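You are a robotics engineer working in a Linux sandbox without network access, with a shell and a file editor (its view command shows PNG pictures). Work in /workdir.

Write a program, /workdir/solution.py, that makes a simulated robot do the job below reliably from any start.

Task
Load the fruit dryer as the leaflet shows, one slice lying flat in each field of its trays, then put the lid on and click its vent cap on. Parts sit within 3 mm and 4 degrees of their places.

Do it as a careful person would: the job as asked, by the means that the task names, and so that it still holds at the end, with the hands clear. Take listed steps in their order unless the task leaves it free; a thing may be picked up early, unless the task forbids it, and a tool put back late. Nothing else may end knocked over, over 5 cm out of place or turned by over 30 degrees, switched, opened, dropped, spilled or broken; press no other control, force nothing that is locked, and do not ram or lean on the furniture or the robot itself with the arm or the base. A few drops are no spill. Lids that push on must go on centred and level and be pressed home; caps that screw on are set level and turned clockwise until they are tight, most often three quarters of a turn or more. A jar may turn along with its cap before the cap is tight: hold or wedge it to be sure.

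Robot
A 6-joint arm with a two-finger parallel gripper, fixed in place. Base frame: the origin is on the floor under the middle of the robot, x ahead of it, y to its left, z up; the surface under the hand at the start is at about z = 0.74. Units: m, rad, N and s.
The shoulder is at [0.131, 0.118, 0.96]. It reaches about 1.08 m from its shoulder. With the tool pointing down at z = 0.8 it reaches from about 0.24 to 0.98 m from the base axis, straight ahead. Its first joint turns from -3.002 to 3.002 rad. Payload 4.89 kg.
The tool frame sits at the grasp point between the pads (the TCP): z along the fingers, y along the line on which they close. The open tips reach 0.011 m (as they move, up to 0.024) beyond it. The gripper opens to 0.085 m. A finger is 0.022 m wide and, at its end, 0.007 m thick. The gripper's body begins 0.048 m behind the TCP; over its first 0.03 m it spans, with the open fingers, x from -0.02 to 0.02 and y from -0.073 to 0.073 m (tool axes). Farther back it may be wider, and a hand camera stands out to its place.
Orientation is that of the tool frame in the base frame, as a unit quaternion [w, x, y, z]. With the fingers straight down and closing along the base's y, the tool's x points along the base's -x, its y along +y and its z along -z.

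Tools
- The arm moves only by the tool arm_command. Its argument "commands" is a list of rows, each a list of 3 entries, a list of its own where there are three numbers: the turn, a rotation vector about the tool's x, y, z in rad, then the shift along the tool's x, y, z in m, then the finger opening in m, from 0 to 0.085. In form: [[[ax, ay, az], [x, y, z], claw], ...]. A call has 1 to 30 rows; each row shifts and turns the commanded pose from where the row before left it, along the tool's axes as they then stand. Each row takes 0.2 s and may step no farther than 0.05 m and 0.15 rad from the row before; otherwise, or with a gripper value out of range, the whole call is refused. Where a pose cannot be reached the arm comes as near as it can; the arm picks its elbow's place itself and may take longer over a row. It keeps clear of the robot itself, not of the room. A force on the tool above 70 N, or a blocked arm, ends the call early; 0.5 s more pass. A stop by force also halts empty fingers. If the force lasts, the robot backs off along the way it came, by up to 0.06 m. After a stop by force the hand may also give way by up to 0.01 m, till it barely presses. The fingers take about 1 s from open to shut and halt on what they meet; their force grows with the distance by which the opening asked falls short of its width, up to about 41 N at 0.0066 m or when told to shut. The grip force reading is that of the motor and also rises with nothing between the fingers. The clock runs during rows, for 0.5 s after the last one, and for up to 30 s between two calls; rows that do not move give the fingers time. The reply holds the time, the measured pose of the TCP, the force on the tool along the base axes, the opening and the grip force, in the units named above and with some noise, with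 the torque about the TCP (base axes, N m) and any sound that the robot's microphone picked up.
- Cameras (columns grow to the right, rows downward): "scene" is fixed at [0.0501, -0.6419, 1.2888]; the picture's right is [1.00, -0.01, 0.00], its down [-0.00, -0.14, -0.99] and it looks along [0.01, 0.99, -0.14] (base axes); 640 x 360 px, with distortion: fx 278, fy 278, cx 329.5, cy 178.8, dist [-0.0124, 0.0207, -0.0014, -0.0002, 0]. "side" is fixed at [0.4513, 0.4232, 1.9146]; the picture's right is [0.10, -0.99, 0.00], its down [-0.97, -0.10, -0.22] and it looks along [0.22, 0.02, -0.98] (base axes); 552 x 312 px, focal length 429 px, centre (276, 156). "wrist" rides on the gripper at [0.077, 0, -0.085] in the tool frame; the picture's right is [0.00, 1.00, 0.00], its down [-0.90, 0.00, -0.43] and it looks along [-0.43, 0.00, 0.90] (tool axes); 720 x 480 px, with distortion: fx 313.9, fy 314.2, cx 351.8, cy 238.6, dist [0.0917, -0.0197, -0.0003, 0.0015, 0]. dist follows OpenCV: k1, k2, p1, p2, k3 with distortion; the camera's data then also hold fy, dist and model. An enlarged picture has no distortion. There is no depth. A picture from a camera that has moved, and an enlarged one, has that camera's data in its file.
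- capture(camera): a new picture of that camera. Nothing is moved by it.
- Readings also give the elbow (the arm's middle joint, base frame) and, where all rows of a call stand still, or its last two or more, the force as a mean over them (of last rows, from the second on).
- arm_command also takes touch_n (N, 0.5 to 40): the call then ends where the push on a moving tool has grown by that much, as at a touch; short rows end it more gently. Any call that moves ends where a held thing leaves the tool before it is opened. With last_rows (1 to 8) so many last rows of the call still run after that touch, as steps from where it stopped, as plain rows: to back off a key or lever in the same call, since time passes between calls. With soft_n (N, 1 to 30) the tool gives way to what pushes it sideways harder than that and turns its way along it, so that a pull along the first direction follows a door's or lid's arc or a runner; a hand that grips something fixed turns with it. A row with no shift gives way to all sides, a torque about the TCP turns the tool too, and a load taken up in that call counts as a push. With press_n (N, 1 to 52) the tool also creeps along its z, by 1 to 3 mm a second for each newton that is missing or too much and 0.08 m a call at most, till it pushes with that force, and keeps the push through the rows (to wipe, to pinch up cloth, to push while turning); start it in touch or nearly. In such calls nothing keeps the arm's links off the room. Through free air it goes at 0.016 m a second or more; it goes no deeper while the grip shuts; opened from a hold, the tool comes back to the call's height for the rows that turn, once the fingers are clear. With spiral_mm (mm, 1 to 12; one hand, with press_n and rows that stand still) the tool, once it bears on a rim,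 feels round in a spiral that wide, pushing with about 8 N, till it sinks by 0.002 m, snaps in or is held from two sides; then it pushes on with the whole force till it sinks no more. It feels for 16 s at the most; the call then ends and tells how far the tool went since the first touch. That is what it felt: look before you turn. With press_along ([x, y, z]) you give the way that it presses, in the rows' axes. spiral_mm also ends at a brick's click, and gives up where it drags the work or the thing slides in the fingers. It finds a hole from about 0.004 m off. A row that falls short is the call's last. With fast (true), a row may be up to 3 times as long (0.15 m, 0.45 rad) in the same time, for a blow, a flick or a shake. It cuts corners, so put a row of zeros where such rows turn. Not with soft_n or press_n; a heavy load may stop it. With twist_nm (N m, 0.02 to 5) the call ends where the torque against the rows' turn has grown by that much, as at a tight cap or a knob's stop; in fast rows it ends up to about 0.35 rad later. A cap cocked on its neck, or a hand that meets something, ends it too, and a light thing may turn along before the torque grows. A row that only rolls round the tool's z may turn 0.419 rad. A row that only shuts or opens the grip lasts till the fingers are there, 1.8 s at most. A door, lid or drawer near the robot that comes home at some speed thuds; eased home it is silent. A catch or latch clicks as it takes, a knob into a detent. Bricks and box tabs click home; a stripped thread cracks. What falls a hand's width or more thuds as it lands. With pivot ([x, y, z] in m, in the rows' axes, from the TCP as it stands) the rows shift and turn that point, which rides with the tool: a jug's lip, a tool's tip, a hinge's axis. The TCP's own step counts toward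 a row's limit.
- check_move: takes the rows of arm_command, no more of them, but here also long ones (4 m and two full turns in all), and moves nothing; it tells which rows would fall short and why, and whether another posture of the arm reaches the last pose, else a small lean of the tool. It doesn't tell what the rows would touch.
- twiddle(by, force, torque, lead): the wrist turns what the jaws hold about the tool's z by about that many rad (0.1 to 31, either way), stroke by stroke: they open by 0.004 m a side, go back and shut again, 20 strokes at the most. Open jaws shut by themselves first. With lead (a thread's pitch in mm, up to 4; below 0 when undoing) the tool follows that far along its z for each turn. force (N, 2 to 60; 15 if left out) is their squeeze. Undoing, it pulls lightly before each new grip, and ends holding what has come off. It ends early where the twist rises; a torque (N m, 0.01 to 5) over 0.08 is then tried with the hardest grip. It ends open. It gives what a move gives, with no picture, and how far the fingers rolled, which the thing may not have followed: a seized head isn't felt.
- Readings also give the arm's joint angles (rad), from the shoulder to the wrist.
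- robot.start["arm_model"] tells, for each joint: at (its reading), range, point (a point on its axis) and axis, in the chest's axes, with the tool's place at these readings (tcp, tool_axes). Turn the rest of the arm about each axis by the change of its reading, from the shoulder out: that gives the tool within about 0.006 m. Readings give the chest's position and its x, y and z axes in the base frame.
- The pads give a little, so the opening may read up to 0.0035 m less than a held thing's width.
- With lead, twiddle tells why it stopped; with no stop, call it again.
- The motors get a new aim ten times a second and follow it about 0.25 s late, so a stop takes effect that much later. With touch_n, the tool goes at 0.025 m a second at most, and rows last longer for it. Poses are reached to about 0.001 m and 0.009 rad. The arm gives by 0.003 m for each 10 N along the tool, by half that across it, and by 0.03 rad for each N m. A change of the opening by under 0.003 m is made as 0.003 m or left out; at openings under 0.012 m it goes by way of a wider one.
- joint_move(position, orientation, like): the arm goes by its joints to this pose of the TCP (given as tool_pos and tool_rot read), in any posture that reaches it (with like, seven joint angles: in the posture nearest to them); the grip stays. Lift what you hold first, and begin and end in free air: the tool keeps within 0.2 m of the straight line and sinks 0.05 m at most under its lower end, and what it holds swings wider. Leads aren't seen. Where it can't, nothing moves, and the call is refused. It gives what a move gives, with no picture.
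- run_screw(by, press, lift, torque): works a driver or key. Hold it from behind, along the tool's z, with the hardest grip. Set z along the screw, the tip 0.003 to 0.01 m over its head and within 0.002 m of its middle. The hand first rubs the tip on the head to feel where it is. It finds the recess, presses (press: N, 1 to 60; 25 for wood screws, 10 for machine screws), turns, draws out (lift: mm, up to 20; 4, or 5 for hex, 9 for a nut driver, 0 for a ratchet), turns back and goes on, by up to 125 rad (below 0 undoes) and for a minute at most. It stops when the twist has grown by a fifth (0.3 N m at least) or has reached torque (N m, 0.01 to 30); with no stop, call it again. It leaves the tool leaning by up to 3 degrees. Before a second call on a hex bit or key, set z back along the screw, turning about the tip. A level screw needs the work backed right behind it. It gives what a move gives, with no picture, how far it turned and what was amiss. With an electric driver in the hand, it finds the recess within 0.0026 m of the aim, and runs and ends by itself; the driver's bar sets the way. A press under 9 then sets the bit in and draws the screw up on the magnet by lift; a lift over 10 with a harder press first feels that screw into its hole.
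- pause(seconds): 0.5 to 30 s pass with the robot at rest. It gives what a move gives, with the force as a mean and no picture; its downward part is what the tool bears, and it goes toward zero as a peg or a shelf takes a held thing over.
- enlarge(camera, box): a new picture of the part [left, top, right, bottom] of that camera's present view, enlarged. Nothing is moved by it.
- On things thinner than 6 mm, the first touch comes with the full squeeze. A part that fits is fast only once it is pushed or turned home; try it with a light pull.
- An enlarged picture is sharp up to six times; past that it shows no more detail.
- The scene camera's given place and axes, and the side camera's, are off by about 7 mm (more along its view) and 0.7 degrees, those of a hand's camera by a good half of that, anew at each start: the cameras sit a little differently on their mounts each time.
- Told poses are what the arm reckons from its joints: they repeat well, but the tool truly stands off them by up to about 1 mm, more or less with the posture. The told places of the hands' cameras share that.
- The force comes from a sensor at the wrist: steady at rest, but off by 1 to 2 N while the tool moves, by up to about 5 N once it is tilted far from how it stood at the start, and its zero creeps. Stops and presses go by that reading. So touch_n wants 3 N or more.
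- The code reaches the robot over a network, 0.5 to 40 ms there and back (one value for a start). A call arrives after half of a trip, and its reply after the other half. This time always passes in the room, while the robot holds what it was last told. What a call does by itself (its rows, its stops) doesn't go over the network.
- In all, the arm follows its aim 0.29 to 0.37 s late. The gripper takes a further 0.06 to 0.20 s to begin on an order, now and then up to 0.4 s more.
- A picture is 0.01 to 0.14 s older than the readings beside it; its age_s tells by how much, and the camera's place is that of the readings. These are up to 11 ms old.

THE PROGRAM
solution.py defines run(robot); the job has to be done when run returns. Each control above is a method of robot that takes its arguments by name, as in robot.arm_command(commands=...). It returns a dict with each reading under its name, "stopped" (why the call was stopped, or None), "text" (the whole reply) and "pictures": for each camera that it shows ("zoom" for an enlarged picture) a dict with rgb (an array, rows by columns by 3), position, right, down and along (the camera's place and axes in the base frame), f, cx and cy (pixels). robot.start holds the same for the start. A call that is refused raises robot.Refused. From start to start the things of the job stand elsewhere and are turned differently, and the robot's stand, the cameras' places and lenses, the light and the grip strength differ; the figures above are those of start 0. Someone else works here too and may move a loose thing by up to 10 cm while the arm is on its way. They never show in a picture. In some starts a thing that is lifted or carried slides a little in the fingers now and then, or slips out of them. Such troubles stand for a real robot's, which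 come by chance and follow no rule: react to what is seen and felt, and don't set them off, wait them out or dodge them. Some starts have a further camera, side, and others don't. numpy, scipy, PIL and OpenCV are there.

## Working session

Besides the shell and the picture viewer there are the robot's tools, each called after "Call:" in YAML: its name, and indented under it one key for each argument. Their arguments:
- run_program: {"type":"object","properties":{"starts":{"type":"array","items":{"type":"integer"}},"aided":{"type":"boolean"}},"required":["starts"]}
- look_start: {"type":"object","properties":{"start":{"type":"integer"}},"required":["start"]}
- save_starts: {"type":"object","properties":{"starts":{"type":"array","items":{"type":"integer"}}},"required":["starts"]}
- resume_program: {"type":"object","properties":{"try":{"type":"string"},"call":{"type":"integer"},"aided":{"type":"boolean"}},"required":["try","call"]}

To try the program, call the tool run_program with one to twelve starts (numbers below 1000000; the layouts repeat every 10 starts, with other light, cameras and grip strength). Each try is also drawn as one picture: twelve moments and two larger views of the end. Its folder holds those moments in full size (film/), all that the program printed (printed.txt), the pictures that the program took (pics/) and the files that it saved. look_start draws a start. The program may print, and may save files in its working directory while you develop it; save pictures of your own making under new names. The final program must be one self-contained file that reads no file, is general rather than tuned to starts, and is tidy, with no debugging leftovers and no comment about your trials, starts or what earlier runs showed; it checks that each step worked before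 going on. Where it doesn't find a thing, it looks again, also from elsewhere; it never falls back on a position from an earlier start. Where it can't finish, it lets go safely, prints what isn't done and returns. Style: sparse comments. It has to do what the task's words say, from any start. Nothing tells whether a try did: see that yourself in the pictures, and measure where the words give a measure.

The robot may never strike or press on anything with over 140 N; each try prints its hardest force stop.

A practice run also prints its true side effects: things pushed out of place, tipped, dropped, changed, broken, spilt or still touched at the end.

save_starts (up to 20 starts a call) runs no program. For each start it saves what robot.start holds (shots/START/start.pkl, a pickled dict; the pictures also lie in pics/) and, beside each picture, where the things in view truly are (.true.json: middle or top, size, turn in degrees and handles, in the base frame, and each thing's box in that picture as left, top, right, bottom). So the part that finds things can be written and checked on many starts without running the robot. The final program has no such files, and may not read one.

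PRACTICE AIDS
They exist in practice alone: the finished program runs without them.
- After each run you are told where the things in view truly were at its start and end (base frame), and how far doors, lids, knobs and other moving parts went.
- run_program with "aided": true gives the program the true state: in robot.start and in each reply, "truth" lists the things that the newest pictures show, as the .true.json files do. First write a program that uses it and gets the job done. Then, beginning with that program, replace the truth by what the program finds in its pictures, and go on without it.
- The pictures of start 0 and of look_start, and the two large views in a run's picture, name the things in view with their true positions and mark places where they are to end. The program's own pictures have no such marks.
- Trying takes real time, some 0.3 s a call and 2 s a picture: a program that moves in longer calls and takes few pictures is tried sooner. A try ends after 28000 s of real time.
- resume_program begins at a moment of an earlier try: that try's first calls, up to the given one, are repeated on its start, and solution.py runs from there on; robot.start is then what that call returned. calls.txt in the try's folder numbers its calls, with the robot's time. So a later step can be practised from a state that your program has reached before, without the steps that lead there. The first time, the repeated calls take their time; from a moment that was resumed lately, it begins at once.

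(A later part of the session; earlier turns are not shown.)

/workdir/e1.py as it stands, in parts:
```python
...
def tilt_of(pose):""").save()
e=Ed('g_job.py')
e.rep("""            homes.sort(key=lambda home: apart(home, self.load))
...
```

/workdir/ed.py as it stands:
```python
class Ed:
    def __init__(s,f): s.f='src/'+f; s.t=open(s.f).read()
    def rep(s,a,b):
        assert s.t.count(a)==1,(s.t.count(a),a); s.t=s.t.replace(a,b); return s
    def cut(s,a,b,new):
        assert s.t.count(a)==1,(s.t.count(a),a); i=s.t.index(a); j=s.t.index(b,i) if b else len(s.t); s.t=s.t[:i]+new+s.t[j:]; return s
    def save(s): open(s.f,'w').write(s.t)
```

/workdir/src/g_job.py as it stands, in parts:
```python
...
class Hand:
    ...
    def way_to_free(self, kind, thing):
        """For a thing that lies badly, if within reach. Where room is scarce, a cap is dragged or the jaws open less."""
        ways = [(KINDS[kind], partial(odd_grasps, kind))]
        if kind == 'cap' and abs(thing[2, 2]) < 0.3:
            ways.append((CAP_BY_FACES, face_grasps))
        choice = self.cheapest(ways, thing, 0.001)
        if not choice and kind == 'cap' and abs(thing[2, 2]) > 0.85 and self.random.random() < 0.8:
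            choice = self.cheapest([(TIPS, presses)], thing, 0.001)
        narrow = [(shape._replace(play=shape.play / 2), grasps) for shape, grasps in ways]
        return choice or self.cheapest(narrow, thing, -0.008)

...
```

```bash
cd /workdir; cat src/b_vis.py src/e_hunt.py
```

```text
# ---------------------------------------------------------------- the parts' edges

# An edge's cue is how the Lab colour changes across it, outward; ANY takes any change.
LIGHTER, DARKER, ANY = (1, 0, 0), (-1, 0, 0), (0, 0, 0)
ALWAYS, FACING, AVERTED = (-9, 9), (0.1, 9), (-9, 0.1)


def edges(points, normals, z, cue, slant=ALWAYS, reach=1.0):
    """Rows of point, normal, cue, the slants of view that show it, and its search limit."""
    return np.array([[*point, z, *normal, 0, *cue, *slant, reach]
                     for point, normal in zip(points, normals)], float)


def bar(axis, at, side, half, z, cue, step=0.005, **options):
    along = np.linspace(-half, half, int(2 * half / step) + 1)
    order = slice(None, None, -1 if axis else 1)
    return edges([(at, t)[order] for t in along], [(side, 0)[order]] * len(along), z, cue, **options)


def outline(inset, z, cue, **options):
    half = (HALF_LENGTH - inset, HALF_WIDTH - inset)
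    return np.vstack([bar(axis, side * half[axis], side, half[1 - axis] - 0.009, z, cue, 0.003, **options)
                      for axis in (0, 1) for side in (-1, 1)])


def circle(radius, z, cue, count=60, **options):
    normals = np.array([heading(a)[:2] for a in np.arange(count) * 2 * np.pi / count])
    return edges(radius * normals, normals, z, cue, **options)


GRILLE = np.vstack([circle(r, BASE_HEIGHT, ANY) for r in np.arange(0.008, 0.056, 0.002)])
BASE = np.vstack(
    [outline(0.010, BASE_HEIGHT, DARKER, slant=(-9, 0.45)),
     outline(0.007, BASE_HEIGHT + LIP, DARKER, slant=(0.75, 9))]
    + [circle(r + step, BASE_HEIGHT + 0.0005, cue, 40, reach=0.0035)
       for r in (0.028, 0.044, 0.052) for step, cue in ((0, DARKER), (0.004, LIGHTER))])
TRAY_RIM = np.vstack([outline(WALL_WIDTH, TRAY_PITCH + LIP, LIGHTER),
                      outline(0, TRAY_PITCH, DARKER, slant=(-0.9, 0.03))])
TRAY = np.vstack(
    [TRAY_RIM, outline(0, 0, DARKER, slant=(0.03, 9), reach=0.02)]
    + [bar(0, k * SLAT_PITCH + side * 0.0023, side, 0.06, FLOOR, DARKER, 0.017, slant=(-9, 0.2), reach=0.02)
       for k in range(-11, 12) if abs(k) != 4 for side in (-1, 1)]
    + [bar(1, side * SPINE_WIDTH / 2, side, 0.1, SPINE_TOP, ANY, slant=AVERTED, reach=0.003) for side in (-1, 1)])
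TRAY_ENDS = TRAY_RIM[TRAY_RIM[:, 3] != 0]
RIB_FEET = np.array(list(product((-RIB_AT, RIB_AT), np.outer((-1, 1), np.linspace(0.012, 0.065, 12)).flat, [FLOOR])))
LID_FRAME = np.vstack([outline(0, FRAME_TOP, (0, 0.3, 1)), outline(0.005, FRAME_TOP, (0, -0.3, -1))])
NECK = np.vstack([circle(NECK_BORE, NECK_TOP, LIGHTER, 90, slant=AVERTED),
                  circle(NECK_BORE, NECK_TOP, ANY, 45, slant=FACING, reach=0.02),
                  circle(NECK_RADIUS, NECK_TOP, ANY, 45, slant=AVERTED, reach=0.003)])
LID = np.vstack([NECK, outline(0, FRAME_TOP, ANY, slant=(-9, 0.03)), outline(0, 0, ANY, slant=(0.03, 9)),
                 outline(0.005, FRAME_TOP, ANY, slant=(-0.1, 9), reach=0.02),
                 outline(0.003, 0, ANY, slant=(-9, -0.2), reach=0.02)])
CAP = np.vstack([circle(CAP_RADIUS, CAP_HEIGHT, (0, 1, 0.3), slant=(-9, 0)),
                 circle(CAP_RADIUS, 0, (0, 1, 0.3), slant=(0, 9))])
SLICE_OUTLINES = {fruit: circle(SLICE_RADIUS[fruit], SLICE_HEIGHT, cue) for fruit, cue in
                  (('pineapple', (0, 0, -1)), ('orange', (0, -0.7, -0.7)), ('kiwi', (0, 0.7, -0.7)))}
SLICES = {
    'pineapple': np.vstack([circle(0.0287, SLICE_HEIGHT, (0, 0, -1), slant=AVERTED),
                            circle(0.009, SLICE_HEIGHT, (0.9, 0, 0.4), 36),
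                            circle(0.0283, 0, (0, 0, -1), slant=(0.42, 9), reach=0.02)]),
    'orange': np.vstack([circle(0.0233, SLICE_HEIGHT, (0.6, -0.6, -0.5)),
                         circle(0.0263, SLICE_HEIGHT, (-0.8, 0.6, 0), reach=0.02)]),
    'kiwi': np.vstack([circle(0.0224, SLICE_HEIGHT, (0, 1, 0)),
                       circle(0.007, SLICE_HEIGHT, (-0.8, -0.6, 0), 24, reach=0.02)]),
}
# The cap with its side in deep shade, an orange slice from below, and pineapple in a soft picture.
OTHER_LOOKS = {
    'cap': np.vstack([CAP[CAP[:, 2] > 0], circle(CAP_RADIUS - 0.0004, CAP_HEIGHT, ANY, slant=(0, 9))]),
    'orange': SLICES['orange'] * np.r_[0.97, 0.97, [1] * 10],
    'pineapple': np.vstack([circle(0.029, SLICE_HEIGHT, (0, 0, -1), slant=AVERTED),
                            circle(0.0085, SLICE_HEIGHT, (0.9, 0, 0.4), 36),
                            circle(0.0286, 0, (0, 0, -1), slant=(0.42, 9), reach=0.02)]),
}
# The least and the greatest hue, and the least richness, of a tint.
COLOURS = {'orange': (30, 73, 0.55), 'pineapple': (63, 93, 0.3), 'kiwi': (93, 135, 0.3), 'cap': (140, 220, 0.35)}

# How far a pose may be from its guess: x, y, z, then turns about them.
LYING = np.array([0.02, 0.02, 0.0003, 0.002, 0.002, 0.2])
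LOOSE = np.array([0.02, 0.02, 0.02, 0.2, 0.2, 0.2])


# ---------------------------------------------------------------- vision

def tool_pose(reply):
    w, x, y, z = reply['tool_rot']
    return frame(reply['tool_pos'], Rotation.from_quat([x, y, z, w]).as_matrix())


def camera_pose(picture):
    axes = np.column_stack([picture[name] for name in ('right', 'down', 'along')])
    return frame(picture['position'], Rotation.from_matrix(axes).as_matrix())


class View:
    """One picture of the hand camera."""

    def __init__(self, reply, mount, balance):
        picture = reply['pictures']['wrist']
        self.tool, self.told = tool_pose(reply), camera_pose(picture)
        self.pose = self.told @ mount
        self.focal = np.array([picture['f'], picture.get('fy', picture['f'])])
        self.centre = np.array([picture['cx'], picture['cy']])
        self.dist = picture.get('dist', np.zeros(5))
        rgb = picture['rgb'].astype(np.float32) * np.float32(balance)
        self.clear = np.zeros(rgb.shape[:2], np.uint8)
        self.clear[3:-3, 3:-3] = 1
        for hull in hand_hulls(reply['width']):
            self.hide(carry(self.tool, hull))
        self.rgb = rgb * np.float32(0.6 / max(np.percentile(rgb[self.clear > 0].mean(1), 85), 1))
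        self.lab = cv2.cvtColor(np.clip(self.rgb, 0, 1), cv2.COLOR_RGB2Lab)
        smooth = cv2.GaussianBlur(self.lab, (0, 0), 0.8)
        self.slopes = [cv2.Sobel(smooth, cv2.CV_32F, dx, 1 - dx, scale=1 / 8) for dx in (1, 0)]

    def project(self, points, pose=None):
        pose = self.pose if pose is None else pose
        local = (points - pose[:3, 3]) @ pose[:3, :3]
        x, y = np.moveaxis(local[..., :2] / np.maximum(local[..., 2:], 1e-3), -1, 0)
        k1, k2, p1, p2, k3 = self.dist
        r2 = np.minimum(x * x + y * y, 2.5)
        gain = 1 + r2 * (k1 + r2 * (k2 + r2 * k3))
        bent = np.stack([x * gain + 2 * p1 * x * y + p2 * (r2 + 2 * x * x),
                         y * gain + 2 * p2 * x * y + p1 * (r2 + 2 * y * y)], -1)
        return np.clip(bent * self.focal + self.centre, -5000, 5000)

    def coloured(self, kind, share=1.0):
        """Where the picture has the hue of a fruit or of the cap, and that share of its richness."""
        red, yellow = np.moveaxis(tint(cv2.GaussianBlur(self.rgb, (0, 0), 1)), -1, 0)
        least, most, richness = COLOURS[kind]
        hue = np.degrees(np.arctan2(yellow, red)) % 360
        return (hue > least) & (hue < most) & (np.hypot(red, yellow) > share * richness)

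    def without_fruit(self):
        flesh = np.any([self.coloured(fruit) for fruit in SLICES], axis=0).astype(np.uint8)
        flesh = cv2.morphologyEx(flesh, cv2.MORPH_OPEN, np.ones((7, 7)))
        view = copy(self)
        view.clear = self.clear * (1 - cv2.dilate(flesh, np.ones((7, 7))))
        return view

    def hide(self, points):
        first, second = np.triu_indices(len(points))
        pixels = self.project((points[first] + points[second]) / 2)
        hull = cv2.convexHull(pixels.round().astype(np.int32))
        cv2.fillConvexPoly(self.clear, hull, 0)
        cv2.polylines(self.clear, [hull], True, 0, 5)

    @staticmethod
    def sample(image, pixels):
        grid = pixels.astype(np.float32)
        if not grid.size:
            return np.zeros(grid.shape[:-1] + image.shape[2:], image.dtype)
        if grid.ndim == 2:
            return cv2.remap(image, grid[None], None, cv2.INTER_LINEAR)[0]
        return cv2.remap(image, grid, None, cv2.INTER_LINEAR)

    def shows(self, points):
        return self.sample(self.clear, self.project(np.atleast_2d(points))) > 0

    def colour(self, points):
        """The colours at those of the points that are in view."""
        return self.sample(self.rgb, self.project(points))[self.shows(points)]

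    def strips(self, model, pose, reach, count):
        """The strength of an edge along a short line across each visible edge point."""
        model = model[model[:, 11] >= reach]
        points, normals, axis = carry(pose, model[:, :3]), model[:, 3:6] @ pose[:3, :3].T, pose[:3, 2]
        eye = self.pose[:3, 3] - points
        slant = (eye * normals).sum(1) / np.maximum(eye @ axis, 1e-3)
        seen = (slant >= model[:, 9]) & (slant < model[:, 10]) & self.shows(points)
        model, points, normals = model[seen], points[seen], normals[seen]
        pixels = self.project(points)
        along = self.project(points + 1e-3 * np.cross(axis, normals)) - pixels
        along /= np.linalg.norm(along, axis=1, keepdims=True) + 1e-9
        across = along[:, ::-1] * (1, -1)
        scale = ((self.project(points + 1e-3 * normals) - pixels) * across).sum(1) * 1e3
        across *= np.sign(scale)[:, None]
        step = np.maximum(np.abs(scale) * reach, 2) / (count // 2)
        grid = pixels[:, None] + np.outer(step, np.arange(count) - count // 2)[..., None] * across[:, None]
        slope = sum(self.sample(image, grid + shift * along[:, None]) * across[:, None, i:i + 1]
                    for i, image in enumerate(self.slopes) for shift in (-1.5, 0, 1.5)) / 3
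        cue = model[:, None, 6:9]
        strength = np.where(cue.any(2), (slope * cue).sum(2), np.linalg.norm(slope, axis=2))
        return Trace(model, pixels, across), step, strength * self.sample(self.clear, grid)

    def trace(self, model, pose, reach):
        """The edge points found within reach, and the plain ones looked for."""
        line, step, strength = self.strips(model, pose, reach, 21)
        middle = strength[:, 1:-1]
        peak = (middle >= strength[:, :-2]) & (middle > strength[:, 2:]) & (middle > 0.6)
        rank = peak * np.sqrt(np.abs(middle)) * (1 - 0.5 * np.linspace(-0.9, 0.9, 19) ** 2)
        found = np.flatnonzero(rank.any(1))
        best = rank[found].argmax(1) + 1
        before, top, after = (strength[found, best + k] for k in (-1, 0, 1))
        offset = step[found] * (best - 10 + (before - after) / (2 * (before - 2 * top + after)))
        pixels = line.pixels[found] + offset[:, None] * line.across[found]
        return Trace(line.model[found], pixels, line.across[found]), line.model[line.model[:, 11] == 1]

    def misfit(self, trace, pose, camera=None):
        return ((self.project(carry(pose, trace.model[:, :3]), camera) - trace.pixels) * trace.across).sum(1)

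    def plan(self, z, around, span, cell):
        """The picture laid on the plane at height z, and where it shows that plane."""
        steps = np.arange(-int(span / cell) * 2, int(span / cell) * 2) * cell / 2 + cell / 4
        x, y = np.meshgrid(around[0] + steps, around[1] + steps, indexing='ij')
        pixels = self.project(np.dstack([x, y, np.full_like(x, z)]))
        lab, clear = (cv2.resize(self.sample(image, pixels), None, fx=0.5, fy=0.5, interpolation=cv2.INTER_AREA)
                      for image in (self.lab, self.clear))
        return lab, cv2.erode(clear, np.ones((5, 5))), np.array(around[:2]) + steps[0] + cell / 4

    def scan(self, model, z, yaws=(0.0,), around=None, within=0.4, count=4):
        """Level poses at height z where the model's edges fit best, with their scores."""
        cell, top = 0.002, np.median(model[:, 2])
        if around is None:
            around = self.pose[:3, 3] + self.pose[:3, 2] * 0.6 * (self.pose[2, 3] - z)
        half = int(np.hypot(*model[:, :2].T).max() / cell) + 2
        lab, clear, origin = self.plan(z + top, around, within + half * cell, cell)
        lab = cv2.GaussianBlur(lab, (0, 0), 0.6)
        dx, dy = (cv2.Sobel(lab, cv2.CV_32F, 1 - i, i, scale=1 / 8) for i in (1, 0))
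        cue = model[0, 6:9]
        if cue.any():
            first, second = (d @ np.float32(cue) for d in (dx, dy))
            size = np.hypot(first, second) + 1.0
        else:
            first, second = (dx * dx - dy * dy).sum(2), 2 * (dx * dy).sum(2)
            size = (dx * dx + dy * dy).sum(2) + 1.0
        fields = [field * clear / size for field in (first, second)]
        best, best_yaw = np.full(clear.shape, -1.0), np.zeros(clear.shape)
        for yaw in yaws:
            cells = tuple((carry(level((0, 0, 0), yaw), model[:, :3])[:, :2] / cell + half).round().astype(int).T)
            angle = (np.arctan2(model[:, 4], model[:, 3]) + yaw) * (1 if cue.any() else 2)
            sign = np.sign(model[:, 6:9] @ cue) if cue.any() else 1
            score = 0
            for field, part in zip(fields, (np.cos(angle), np.sin(angle))):
                kernel = np.zeros((2 * half + 1,) * 2, np.float32)
                np.add.at(kernel, cells, sign * part / len(model))
                score = score + cv2.filter2D(field, -1, kernel, borderType=cv2.BORDER_CONSTANT)
            best_yaw[score > best] = yaw
            best = np.maximum(best, score)
        best[:half] = best[-half:] = best[:, :half] = best[:, -half:] = -1
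        places = []
        for _ in range(count):
            row, column = np.unravel_index(best.argmax(), best.shape)
            place = (*(origin + cell * np.array([row, column])), z)
            places.append((best[row, column], level(place, best_yaw[row, column])))
            cv2.circle(best, (int(column), int(row)), half // 2, -1, -1)
        return places


Trace = namedtuple('Trace', 'model pixels across')
Fit = namedtuple('Fit', 'pose support spread')


def slopes_of(function, values):
    errors = function(values)
    steps = 1e-6 * np.eye(len(values))
    return errors, np.column_stack([(function(values + step) - errors) / 1e-6 for step in steps])


def search(view, model, guess, leeway, reach):
    """The best of many poses within reach of the guess, by rounds of drawing and picking."""
    line, step, strength = view.strips(model, guess, reach, 61)
    if len(step) < 8:
        return guess
    _, slopes = slopes_of(lambda change: view.misfit(line, altered(guess, change)) / step, np.zeros(6))
    spread = np.minimum(leeway, 18 / (np.abs(slopes).max(0) + 1e-9))
    worth = np.pad(np.maximum(strength, 0) / (np.abs(strength) + 1.5), ((0, 0), (1, 1)))
    random, best = np.random.default_rng(0), np.zeros((1, 6))
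    for blur, scatter in ((2.5, 1.0), (2.0, 0.4), (1.5, 0.2), (1.0, 0.1), (0.7, 0.05)):
        draws = best[random.integers(len(best), size=1200)] + scatter * spread * random.normal(size=(1200, 6))
        draws = np.vstack([best, draws])
        cells = np.clip(draws @ slopes.T + 31.5, 0, 62).astype(int)
        score = gaussian_filter1d(worth, blur)[np.arange(len(step)), cells].mean(1)
        best = draws[np.argsort(0.002 * ((draws / leeway) ** 2).sum(1) - score)[:30]]
    return altered(guess, best[0])


def solve(misfit, values, leeway, softnesses):
    """Least squares in pixels that heeds errors less the more they exceed the softness."""
    for softness in softnesses:
        errors, slopes = slopes_of(misfit, values)
        weighted = slopes.T * min(4.0, 200 / len(errors)) / (1 + (errors / softness) ** 2)
        information = weighted @ slopes + np.diag(leeway ** -2.0)
        values = values - np.linalg.solve(information, weighted @ errors + values / leeway ** 2)
    return values, np.linalg.inv(information)


def fit(view, model, guess, leeway, reach=0.006):
    """The pose near the guess that lays the model's edges on those in the view."""
    change = change_to(search(view, model, guess, leeway, reach) if reach > 0.003 else guess, guess)
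    for reach in (0.003, 0.002, 0.0012):
        trace, sought = view.trace(model, altered(guess, change), reach)
        if min(len(trace.model), len(sought)) < 8:
            return Fit(guess, 0.0, np.inf)
        change, variance = solve(lambda values: view.misfit(trace, altered(guess, values)), change, leeway,
                                 np.maximum(reach * np.array([600, 400, 250, 250]), 0.6))
    pose = altered(guess, change)
    depth = (carry(pose, trace.model[:, :3]) - view.pose[:3, 3]) @ view.pose[:3, 2]
    close = np.abs(view.misfit(trace, pose)) < np.maximum(1, 0.0006 * view.focal[0] / depth)
    met = trace.model[close & (trace.model[:, 11] == 1)]
    met, sought = ((rows[:, 3:5] @ [(1, -1, 0, 0), (0, 0, 1, -1)] > 0.7).sum(0) for rows in (met, sought))
    weakest = min(met[sought >= 8] / sought[sought >= 8], default=0)
    return Fit(pose, (2 * met.sum() / sought.sum() + weakest) / 3, np.sqrt(np.linalg.eigvalsh(variance[:2, :2]).max()))


def tint(colours):
    """Logarithms of red over green and of green over blue."""
    return -np.diff(np.log(np.maximum(colours, 0) + 0.02), axis=-1)


def teal(colours):
    """The share of the colours that are those of the knob and the cap."""
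    red, yellow = tint(colours).T
    return ((red < -0.35) & (np.abs(yellow) < 0.3)).sum() / max(len(colours), 30)


def slatted(view, pose):
    """The share of a tray's floor where the slats are lighter than the gaps beside them."""
    slats = np.array([(k * SLAT_PITCH, side * y, FLOOR) for k in range(-10, 11) if abs(k) != 4
                      for y in np.linspace(0.02, 0.06, 5) for side in (-1, 1)])
    slat, left, right = (view.sample(view.lab, view.project(carry(pose, slats + (shift, 0, 0))))[:, 0]
                         for shift in (0, SLAT_PITCH / 2, -SLAT_PITCH / 2))
    shown = view.shows(carry(pose, slats))
    return (shown & (slat > np.maximum(left, right) + 2)).sum() / max(shown.sum(), 150)


def in_step(view, pose):
    """How well a tray's dark ribs and its ends, which unlike the slats do not repeat, fit the view."""
    points = [carry(pose, RIB_FEET + shift) for shift in (0.002 * UP, (SLAT_PITCH, 0, 0), (-SLAT_PITCH, 0, 0))]
    shown = np.all([view.shows(some) for some in points], axis=0)
    rib, left, right = (view.sample(view.lab, view.project(some))[:, 0] for some in points)
    trace, sought = view.trace(TRAY_ENDS, pose, 0.002)
    return ((shown & (rib < 0.85 * np.maximum(left, right))).sum() / max(shown.sum(), 16)
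            + (np.abs(view.misfit(trace, pose)) < 2).sum() / max(len(sought), 30))


def roughness(view, pose):
    """How fast the lightness typically changes within a part's outline."""
    points = carry(pose, list(product(np.linspace(-0.095, 0.095, 24), np.linspace(-0.06, 0.06, 16), [0.008])))
    pixels = view.project(points[view.shows(points)])
    return np.median(np.r_[np.hypot(*(view.sample(image, pixels)[:, 0] for image in view.slopes)), 9])


def has_flesh(view, fruit, pose):
    """Whether the colour there, leaving out glare, is that of the fruit."""
    tints = tint(view.colour(carry(pose, rings((0.013, 0.016, 0.019), [SLICE_HEIGHT]))))
    if len(tints) < 30:
        return False
    richness = np.hypot(*tints.T)
    red, yellow = np.median(tints[richness >= np.median(richness)], axis=0)
    least, most, _ = COLOURS[fruit]
    return np.hypot(red, yellow) > 0.2 and least < np.degrees(np.arctan2(yellow, red)) < most


class Hunt:
    """Seeks the pose of a fallen thing that best explains several views."""

    def __init__(self, views, kind, things, relief):
        self.views, self.kind, self.relief = views, kind, relief
        self.shape, self.body = KINDS[kind], body_of(kind)
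        self.known = [pose for each, pose in things if each == kind]
        self.taken = np.array([carry(pose, self.shape.height / 2 * UP) for pose in self.known] + [-UP])
        edges = self.shape.edges
        if kind == 'tray':
            edges = edges[edges[:, 2] != FLOOR]
        if kind == 'lid':
            # Only its neck tells the lid from the rim of a tray.
            edges = np.vstack([NECK] * 6 + [edges])
        self.edges = edges[::len(edges) // (40 if self.shape.radius else 130)]
        self.random = np.random.default_rng(0)
        if self.shape.radius:
            self.skin = self.skin_of()
            self.evidence = [self.evidence_in(view) for view in views]

    def skin_of(self):
        """Points on the coloured faces, with normals as long as their share of a face's area."""
        radius, height = self.shape.radius, self.shape.height
        face = rings(radius * np.array([0.5, 0.75, 0.92]), [0], 14)
        points = [face, face + height * UP]
        normals = [np.tile(side * UP / len(face), (len(face), 1)) for side in (-1, 1)]
        if self.kind == 'cap':
            points.append(rings([radius], height * np.array([0.1, 0.5, 0.9]), 14))
            normals.append(points[-1] * (1, 1, 0) * 2 * height / radius ** 2 / len(face))
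        return np.vstack(points), np.vstack(normals)

    def evidence_in(self, view):
        """1 for the thing's colour, -1 for another, 0 where its colour is pale or accounted for."""
        unexplained = copy(view)
        unexplained.clear = view.clear.copy()
        for pose in self.known:
            unexplained.hide(carry(pose, self.body))
        rich, pale = (cv2.morphologyEx(np.uint8(view.coloured(self.kind, share)), cv2.MORPH_CLOSE, np.ones((5, 5)))
                      for share in (1.0, 0.35))
        return np.float32(rich * unexplained.clear) - (1 - pale) * view.clear

    @staticmethod
    def pick(image, pixels):
        height, width = image.shape[:2]
        x, y = (np.clip(pixels[..., i] + 0.5, 0, size - 1).astype(int) for i, size in enumerate((width, height)))
        return image[y, x]

    def blur(self, reach):
        """Prepares each view's edge directions, as doubled angles, at that scale."""
        self.directions = []
        for view in self.views:
            sigma = max(500 * reach, 0.8)
            lab = cv2.GaussianBlur(view.lab, (0, 0), sigma)
            dx, dy = (cv2.Sobel(lab, cv2.CV_32F, i, 1 - i, scale=sigma / 8) for i in (1, 0))
            size = (dx * dx + dy * dy).sum(2) + 1.0
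            self.directions.append(((dx + 1j * dy) ** 2).sum(2) * view.clear / size)

    def marks(self, poses, index):
        """How well the edges, and the colours, of the thing in each pose agree with one view."""
        view, edges = self.views[index], self.edges
        camera = view.pose[:3, 3]
        eye = np.einsum('ni,nij->nj', camera - poses[:, :3, 3], poses[:, :3, :3])
        way = eye / np.linalg.norm(eye, axis=1, keepdims=True)
        slant = np.clip((eye @ edges[:, 3:6].T - (edges[:, :3] * edges[:, 3:6]).sum(1)) / eye[:, 2:], -8, 8)
        points = carry_all(poses, edges[:, :3])
        pixels = view.project(points)
        along = view.project(carry_all(poses, edges[:, :3] + 1e-3 * np.cross(UP, edges[:, 3:6]))) - pixels
        turned = np.exp(-2j * np.arctan2(along[..., 1], along[..., 0]))
        due = (slant >= edges[:, 9]) & (slant < edges[:, 10])
        strength = -(self.pick(self.directions[index], pixels) * turned).real * ~self.relief.hides(points, camera)
        weight = 0.8 if self.kind == 'cap' else np.maximum(way[:, 2], 0)
        edge_mark = weight * (strength * due).sum(1) / (due.sum(1) + 1)
        if not self.shape.radius:
            return edge_mark, 0 * edge_mark
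        points = carry_all(poses, self.skin[0])
        area = np.maximum(way @ self.skin[1].T, 0) * ~self.relief.hides(points, camera)
        halo = view.project(carry_all(poses, rings([1.35 * self.shape.radius], [self.shape.height / 2], 14)))
        spill = np.abs(way[:, 2]) * np.maximum(self.pick(self.evidence[index], halo), 0).mean(1)
        return edge_mark, (area * self.pick(self.evidence[index], view.project(points))).sum(1) - spill

    def score(self, poses):
        scores = []
        for some in np.array_split(poses, len(poses) // 2000 + 1):
            marks = np.mean([self.marks(some, index) for index in range(len(self.views))], axis=0)
            body = carry_all(some, self.body)
            sunk = np.clip(self.relief.depth(body) - 0.006, 0, 0.01).mean(1)
            in_table = np.clip(self.relief.table - body[..., 2].min(1) - 0.006, 0, 0.01)
            scores.append(marks.sum(0) - 100 * sunk - 40 * in_table - self.is_known(some))
        return np.concatenate(scores)

    def is_known(self, poses):
        middles = carry_all(poses, self.shape.height / 2 * UP[None])
        return np.linalg.norm(middles - self.taken, axis=2).min(1) < 0.008

    def scatter(self, poses, shift, angle):
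        poses = poses.copy()
        turns = Rotation.from_rotvec(self.random.normal(size=(len(poses), 3)) * angle).as_matrix()
        poses[:, :3, :3] = turns @ poses[:, :3, :3]
        poses[:, :3, 3] += self.random.normal(size=(len(poses), 3)) * shift
        return poses

    def let_down(self, poses):
        poses[:, 2, 3] += self.relief.depth(carry_all(poses, self.body)).max(1)
        return poses

    def settled(self, poses):
        """The poses, tipped until they lie as low as they can."""
        for angle in np.geomspace(0.4, 0.04, 24):
            trials = self.let_down(self.scatter(poses, 0, angle * (1 - UP)))
            poses = np.where(trials[:, 2:3, 3:] < poses[:, 2:3, 3:], trials, poses)
        return poses

    def guesses(self, near):
        if not self.shape.radius:
            poses = np.tile(level(near[:3, 3], yaw_of(near)), (30000, 1, 1))
            return np.vstack([self.let_down(self.scatter(poses, 0.05, 0.25)),
                              self.settled(self.let_down(self.scatter(poses[:15000], 0.09, 0.25)))])
        points = near[:3, 3] + self.random.uniform(-0.6, 0.6, (300000, 3))
        points[:, 2] += self.relief.depth(points) + self.random.uniform(0.005, 0.04, len(points))
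        spots = [cv2.blur(each, (9, 9)).clip(-0.3, 1) - cv2.blur(each, (121, 121)).clip(0, 1) for each in self.evidence]
        votes = sum(self.pick(spot, view.project(points)) for view, spot in zip(self.views, spots))
        votes -= 2 * np.linalg.norm(points - near[:3, 3], axis=1) + 9 * (np.abs(np.hypot(*points.T[:2]) - 0.8) > 0.4)
        poses = np.tile(np.eye(4), (12000, 1, 1))
        poses[:, :3, :3] = Rotation.random(len(poses), random_state=0).as_matrix()
        poses[:, :3, 3] = np.repeat(points[np.argsort(-votes)[:1500]], 8, 0) - self.shape.height / 2 * poses[:, :3, 2]
        return poses

    def run(self, near):
        """The best pose that small random changes lead to, and its score."""
        poses = self.guesses(near)
        for keep, reach in ((120, 0.008), (60, 0.006), (30, 0.004), (16, 0.002), (8, 0.001), (4, 0.0005)):
            self.blur(reach)
            poses = poses[np.argsort(-self.score(poses))[:keep]]
            for _ in range(4):
                count = 1800 // keep
                trials = self.scatter(np.repeat(poses, count, 0), reach / 2, reach / (self.shape.radius or 0.16))
                trials[::count] = poses
                poses = trials[self.score(trials).reshape(keep, count).argmax(1) + count * np.arange(keep)]
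        scores = self.score(poses)
        pose = self.facing(self.polish(poses[scores.argmax()]), UP)
        if self.kind == 'cap' and self.hollow_on_top(pose):
            pose = self.flipped(pose)
        return pose, scores.max() - self.is_known(pose[None])[0]

    def flipped(self, pose):
        return pose @ frame(self.shape.height * UP, turn((np.pi, 0, 0)))

    def hollow_on_top(self, pose):
        """Whether the cap is dark within its rim at the end that the pose takes for its top."""
        votes = 0
        for view, (side, reading) in product(self.views, ((1, pose), (-1, self.flipped(pose)))):
            face, camera = carry(reading, CAP_HEIGHT * UP[None]), view.pose[:3, 3]
            inner, rim = (view.colour(carry(reading, rings(radii, [CAP_HEIGHT])))
                          for radii in ((0.004, 0.008, 0.012), (0.017,)))
            if teal(rim) > 0.4 and len(inner) > 40 and not self.relief.hides(face, camera).any():
                squareness = (camera - face[0]) @ reading[:3, 2] / np.linalg.norm(camera - face)
                votes += side * max(squareness - 0.1, 0) * (0.65 - np.median(inner[:, 1]) / np.median(rim[:, 1]))
        return votes > 0

    def facing(self, pose, way):
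        """A round thing's pose, read so that its upper face is the one that looks that way."""
        return self.flipped(pose) if self.shape.radius and pose[:3, 2] @ way < 0 else pose

    def polish(self, pose):
        """Least squares on the edges that the views show close to the pose."""
        for reach in (0.003, 0.003, 0.002, 0.0012):
            sights = []
            for view in self.views:
                camera = view.pose[:3, 3]
                shown = self.facing(pose, camera - pose[:3, 3])
                edges = self.shape.edges[~self.relief.hides(carry(shown, self.shape.edges[:, :3]), camera)]
                sights.append((view, view.trace(edges, shown, reach)[0], np.linalg.inv(pose) @ shown))
            if sum(len(trace.model) for _, trace, _ in sights) < 30:
                break
            change, _ = solve(lambda change: np.concatenate([view.misfit(trace, altered(pose, change) @ side)
                                                             for view, trace, side in sights]),
                              np.zeros(6), LOOSE / 4, np.maximum(reach * np.array([600, 400, 250]), 0.6))
            pose = altered(pose, change)
        return pose
```

```bash
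cd /workdir; python - <<'E'
from ed import Ed
Ed('g_job.py').rep('"""For a thing that lies badly, if within reach. Where room is scarce, a cap is dragged or the jaws open less."""','"""The same for a thing that lies badly. Where room is scarce, a cap is dragged or the jaws open less."""').save()
E
python build.py; awk 'length>120{print FILENAME": "FNR": "length}' solution.py; python -m pyflakes solution.py 2>&1 | head
python - <<'E'
import ast,re,collections
src=open('/workdir/solution.py').read()
t=ast.parse(src)
names=set()
for n in ast.walk(t):
    if isinstance(n,(ast.FunctionDef,ast.ClassDef)): names.add(n.name)
    if isinstance(n,ast.Name) and isinstance(n.ctx,ast.Store): names.add(n.id)
    if isinstance(n,ast.Attribute) and isinstance(n.ctx,ast.Store): names.add(n.attr)
    if isinstance(n,ast.alias): names.add(n.asname or n.name)
    if isinstance(n,ast.arg): names.add(n.arg)
for k in sorted(names):
    if len(re.findall(r'\b'+re.escape(k)+r'\b',src))<2: print('once',k)
# unused locals
for f in ast.walk(t):
    if isinstance(f,ast.FunctionDef):
        st={n.id for n in ast.walk(f) if isinstance(n,ast.Name) and isinstance(n.ctx,ast.Store)}|{a.arg for a in f.args.args}
        ld={n.id for n in ast.walk(f) if isinstance(n,ast.Name) and isinstance(n.ctx,ast.Load)}
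        u=st-ld-{'_','self'}
        if u: print(f.name,u)
E
cat x_drop.py; cat chk.py; cat res.py
```

```text
python3.13: No module named pyflakes
# ---- practice drops
_P = dict(pineapple=0.25, orange=0.5, kiwi=0.5, tray=0.0, lid=0.0, cap=0.0)
_MAX = dict(pineapple=3, orange=2, kiwi=2, tray=2, lid=2, cap=2)
_LATE = 0.45
_ARM = [None]; _CNT = {}
_RND = np.random.default_rng(int(_tm.time() * 1e6) % 2**31)
_carry_to = Hand.carry_to
def _ct(self, target):
    k = self.held
    if _RND.random() < _P[k] and _CNT.get(k, 0) < _MAX[k]:
        _CNT[k] = _CNT.get(k, 0) + 1; _ARM[0] = (k, self.arm.width)
    return _carry_to(self, target)
Hand.carry_to = _ct
_ga = _Spy.__getattr__
def _ga2(s, name):
    f = _ga(s, name)
    if name != 'arm_command' or _ARM[0] is None: return f
    def call(commands, **k):
        kind, w = _ARM[0]; _ARM[0] = None; n = len(commands); op = commands[0][2]
        i = int(_RND.uniform(_LATE, 1) * n) - 1
        rows = commands[:i] + [[a, b, w + 0.016] for a, b, _ in commands[i:i + 3]]
        rows = (rows + [[[0, 0, 0], [0, 0, 0], w + 0.016]] * 3)[:min(i + 4, 30)]
        _log('DROP', kind, i, n)
        r = f(commands=rows, **k)
        if not r['stopped']:
            r = f(commands=[[[0, 0, 0], [0, 0, 0], op]])
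            r['stopped'] = 'the held thing left the tool'
        return r
    return call
_Spy.__getattr__ = _ga2
import numpy as np,sys
def chk(name,base,t1,pine,t2,orange,kiwi,lid,yaw):
    c,s=np.cos(np.radians(yaw)),np.sin(np.radians(yaw)); R=np.array([[c,-s],[s,c]])
    def err(P,t,rows):
        F=np.array([R@(x,y)+t for x in(-74,0,74) for y in rows]); d=np.linalg.norm(np.reshape(P,(-1,1,2))-F,axis=2)
        assert len(set(d.argmin(1)))==len(F),name
        return d.min(1).max().round(1)
    body=np.array(base)+R@(0,4.7)
    print(name,'pine',err(pine,t1,(39,-39)),'orange',err(orange,t2,(39,)),'kiwi',err(kiwi,t2,(-39,)),'parts',[float(np.linalg.norm(p-body).round(1)) for p in(t1,t2,lid)])
for l in sys.stdin:
    n,*v=l.split(); v=np.array(v,float)
    chk(n,v[0:2],v[2:4],v[4:16],v[16:18],v[18:24],v[24:30],v[30:32],v[32])
"""Checks the last truth of each aided try against the leaflet."""
import sys,glob,os,re
from dv import *
for d in sorted(glob.glob(f'runs/{int(sys.argv[1]):03d}_start*')):
    L=open(d+'/log.txt').read()
    T=pickle.load(open(sorted(glob.glob(d+'/p[0-9]*.pkl'))[-1],'rb')).get('truth') or []
    trays=[x for x in T if x['name']=='drying tray']; errs=[]
    for x in T:
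        if any(f in x['name'] for f in SLICES) and trays:
            t=min(trays,key=lambda t:abs(t['centre'][2]-0.002-x['centre'][2])); P=level(t['centre'],np.radians(t['yaw']))
            errs.append(round(1e3*min(np.hypot(*(carry(P,(*p,0))-x['centre'])[:2]) for p in BACK_ROW+FRONT_ROW),1))
    W={}
    for k,w,f in re.findall(r'> close_on  (pine|kiwi|oran).*\n.* w (\S+) (\S+)',L): W.setdefault(k,[]).append(float(f))
    print(d[5:],'errs',len(errs),sorted(errs)[-3:],'hunts',L.count('HUNT'),'pick',L.count('> pick_up'),'nudge',L.count('> nudge'),'snap',L.count('heard: snap'),'thud',L.count('thud'),'left',L.count('left the tool'),'grip',{k:(min(v),max(v)) for k,v in W.items()})
```

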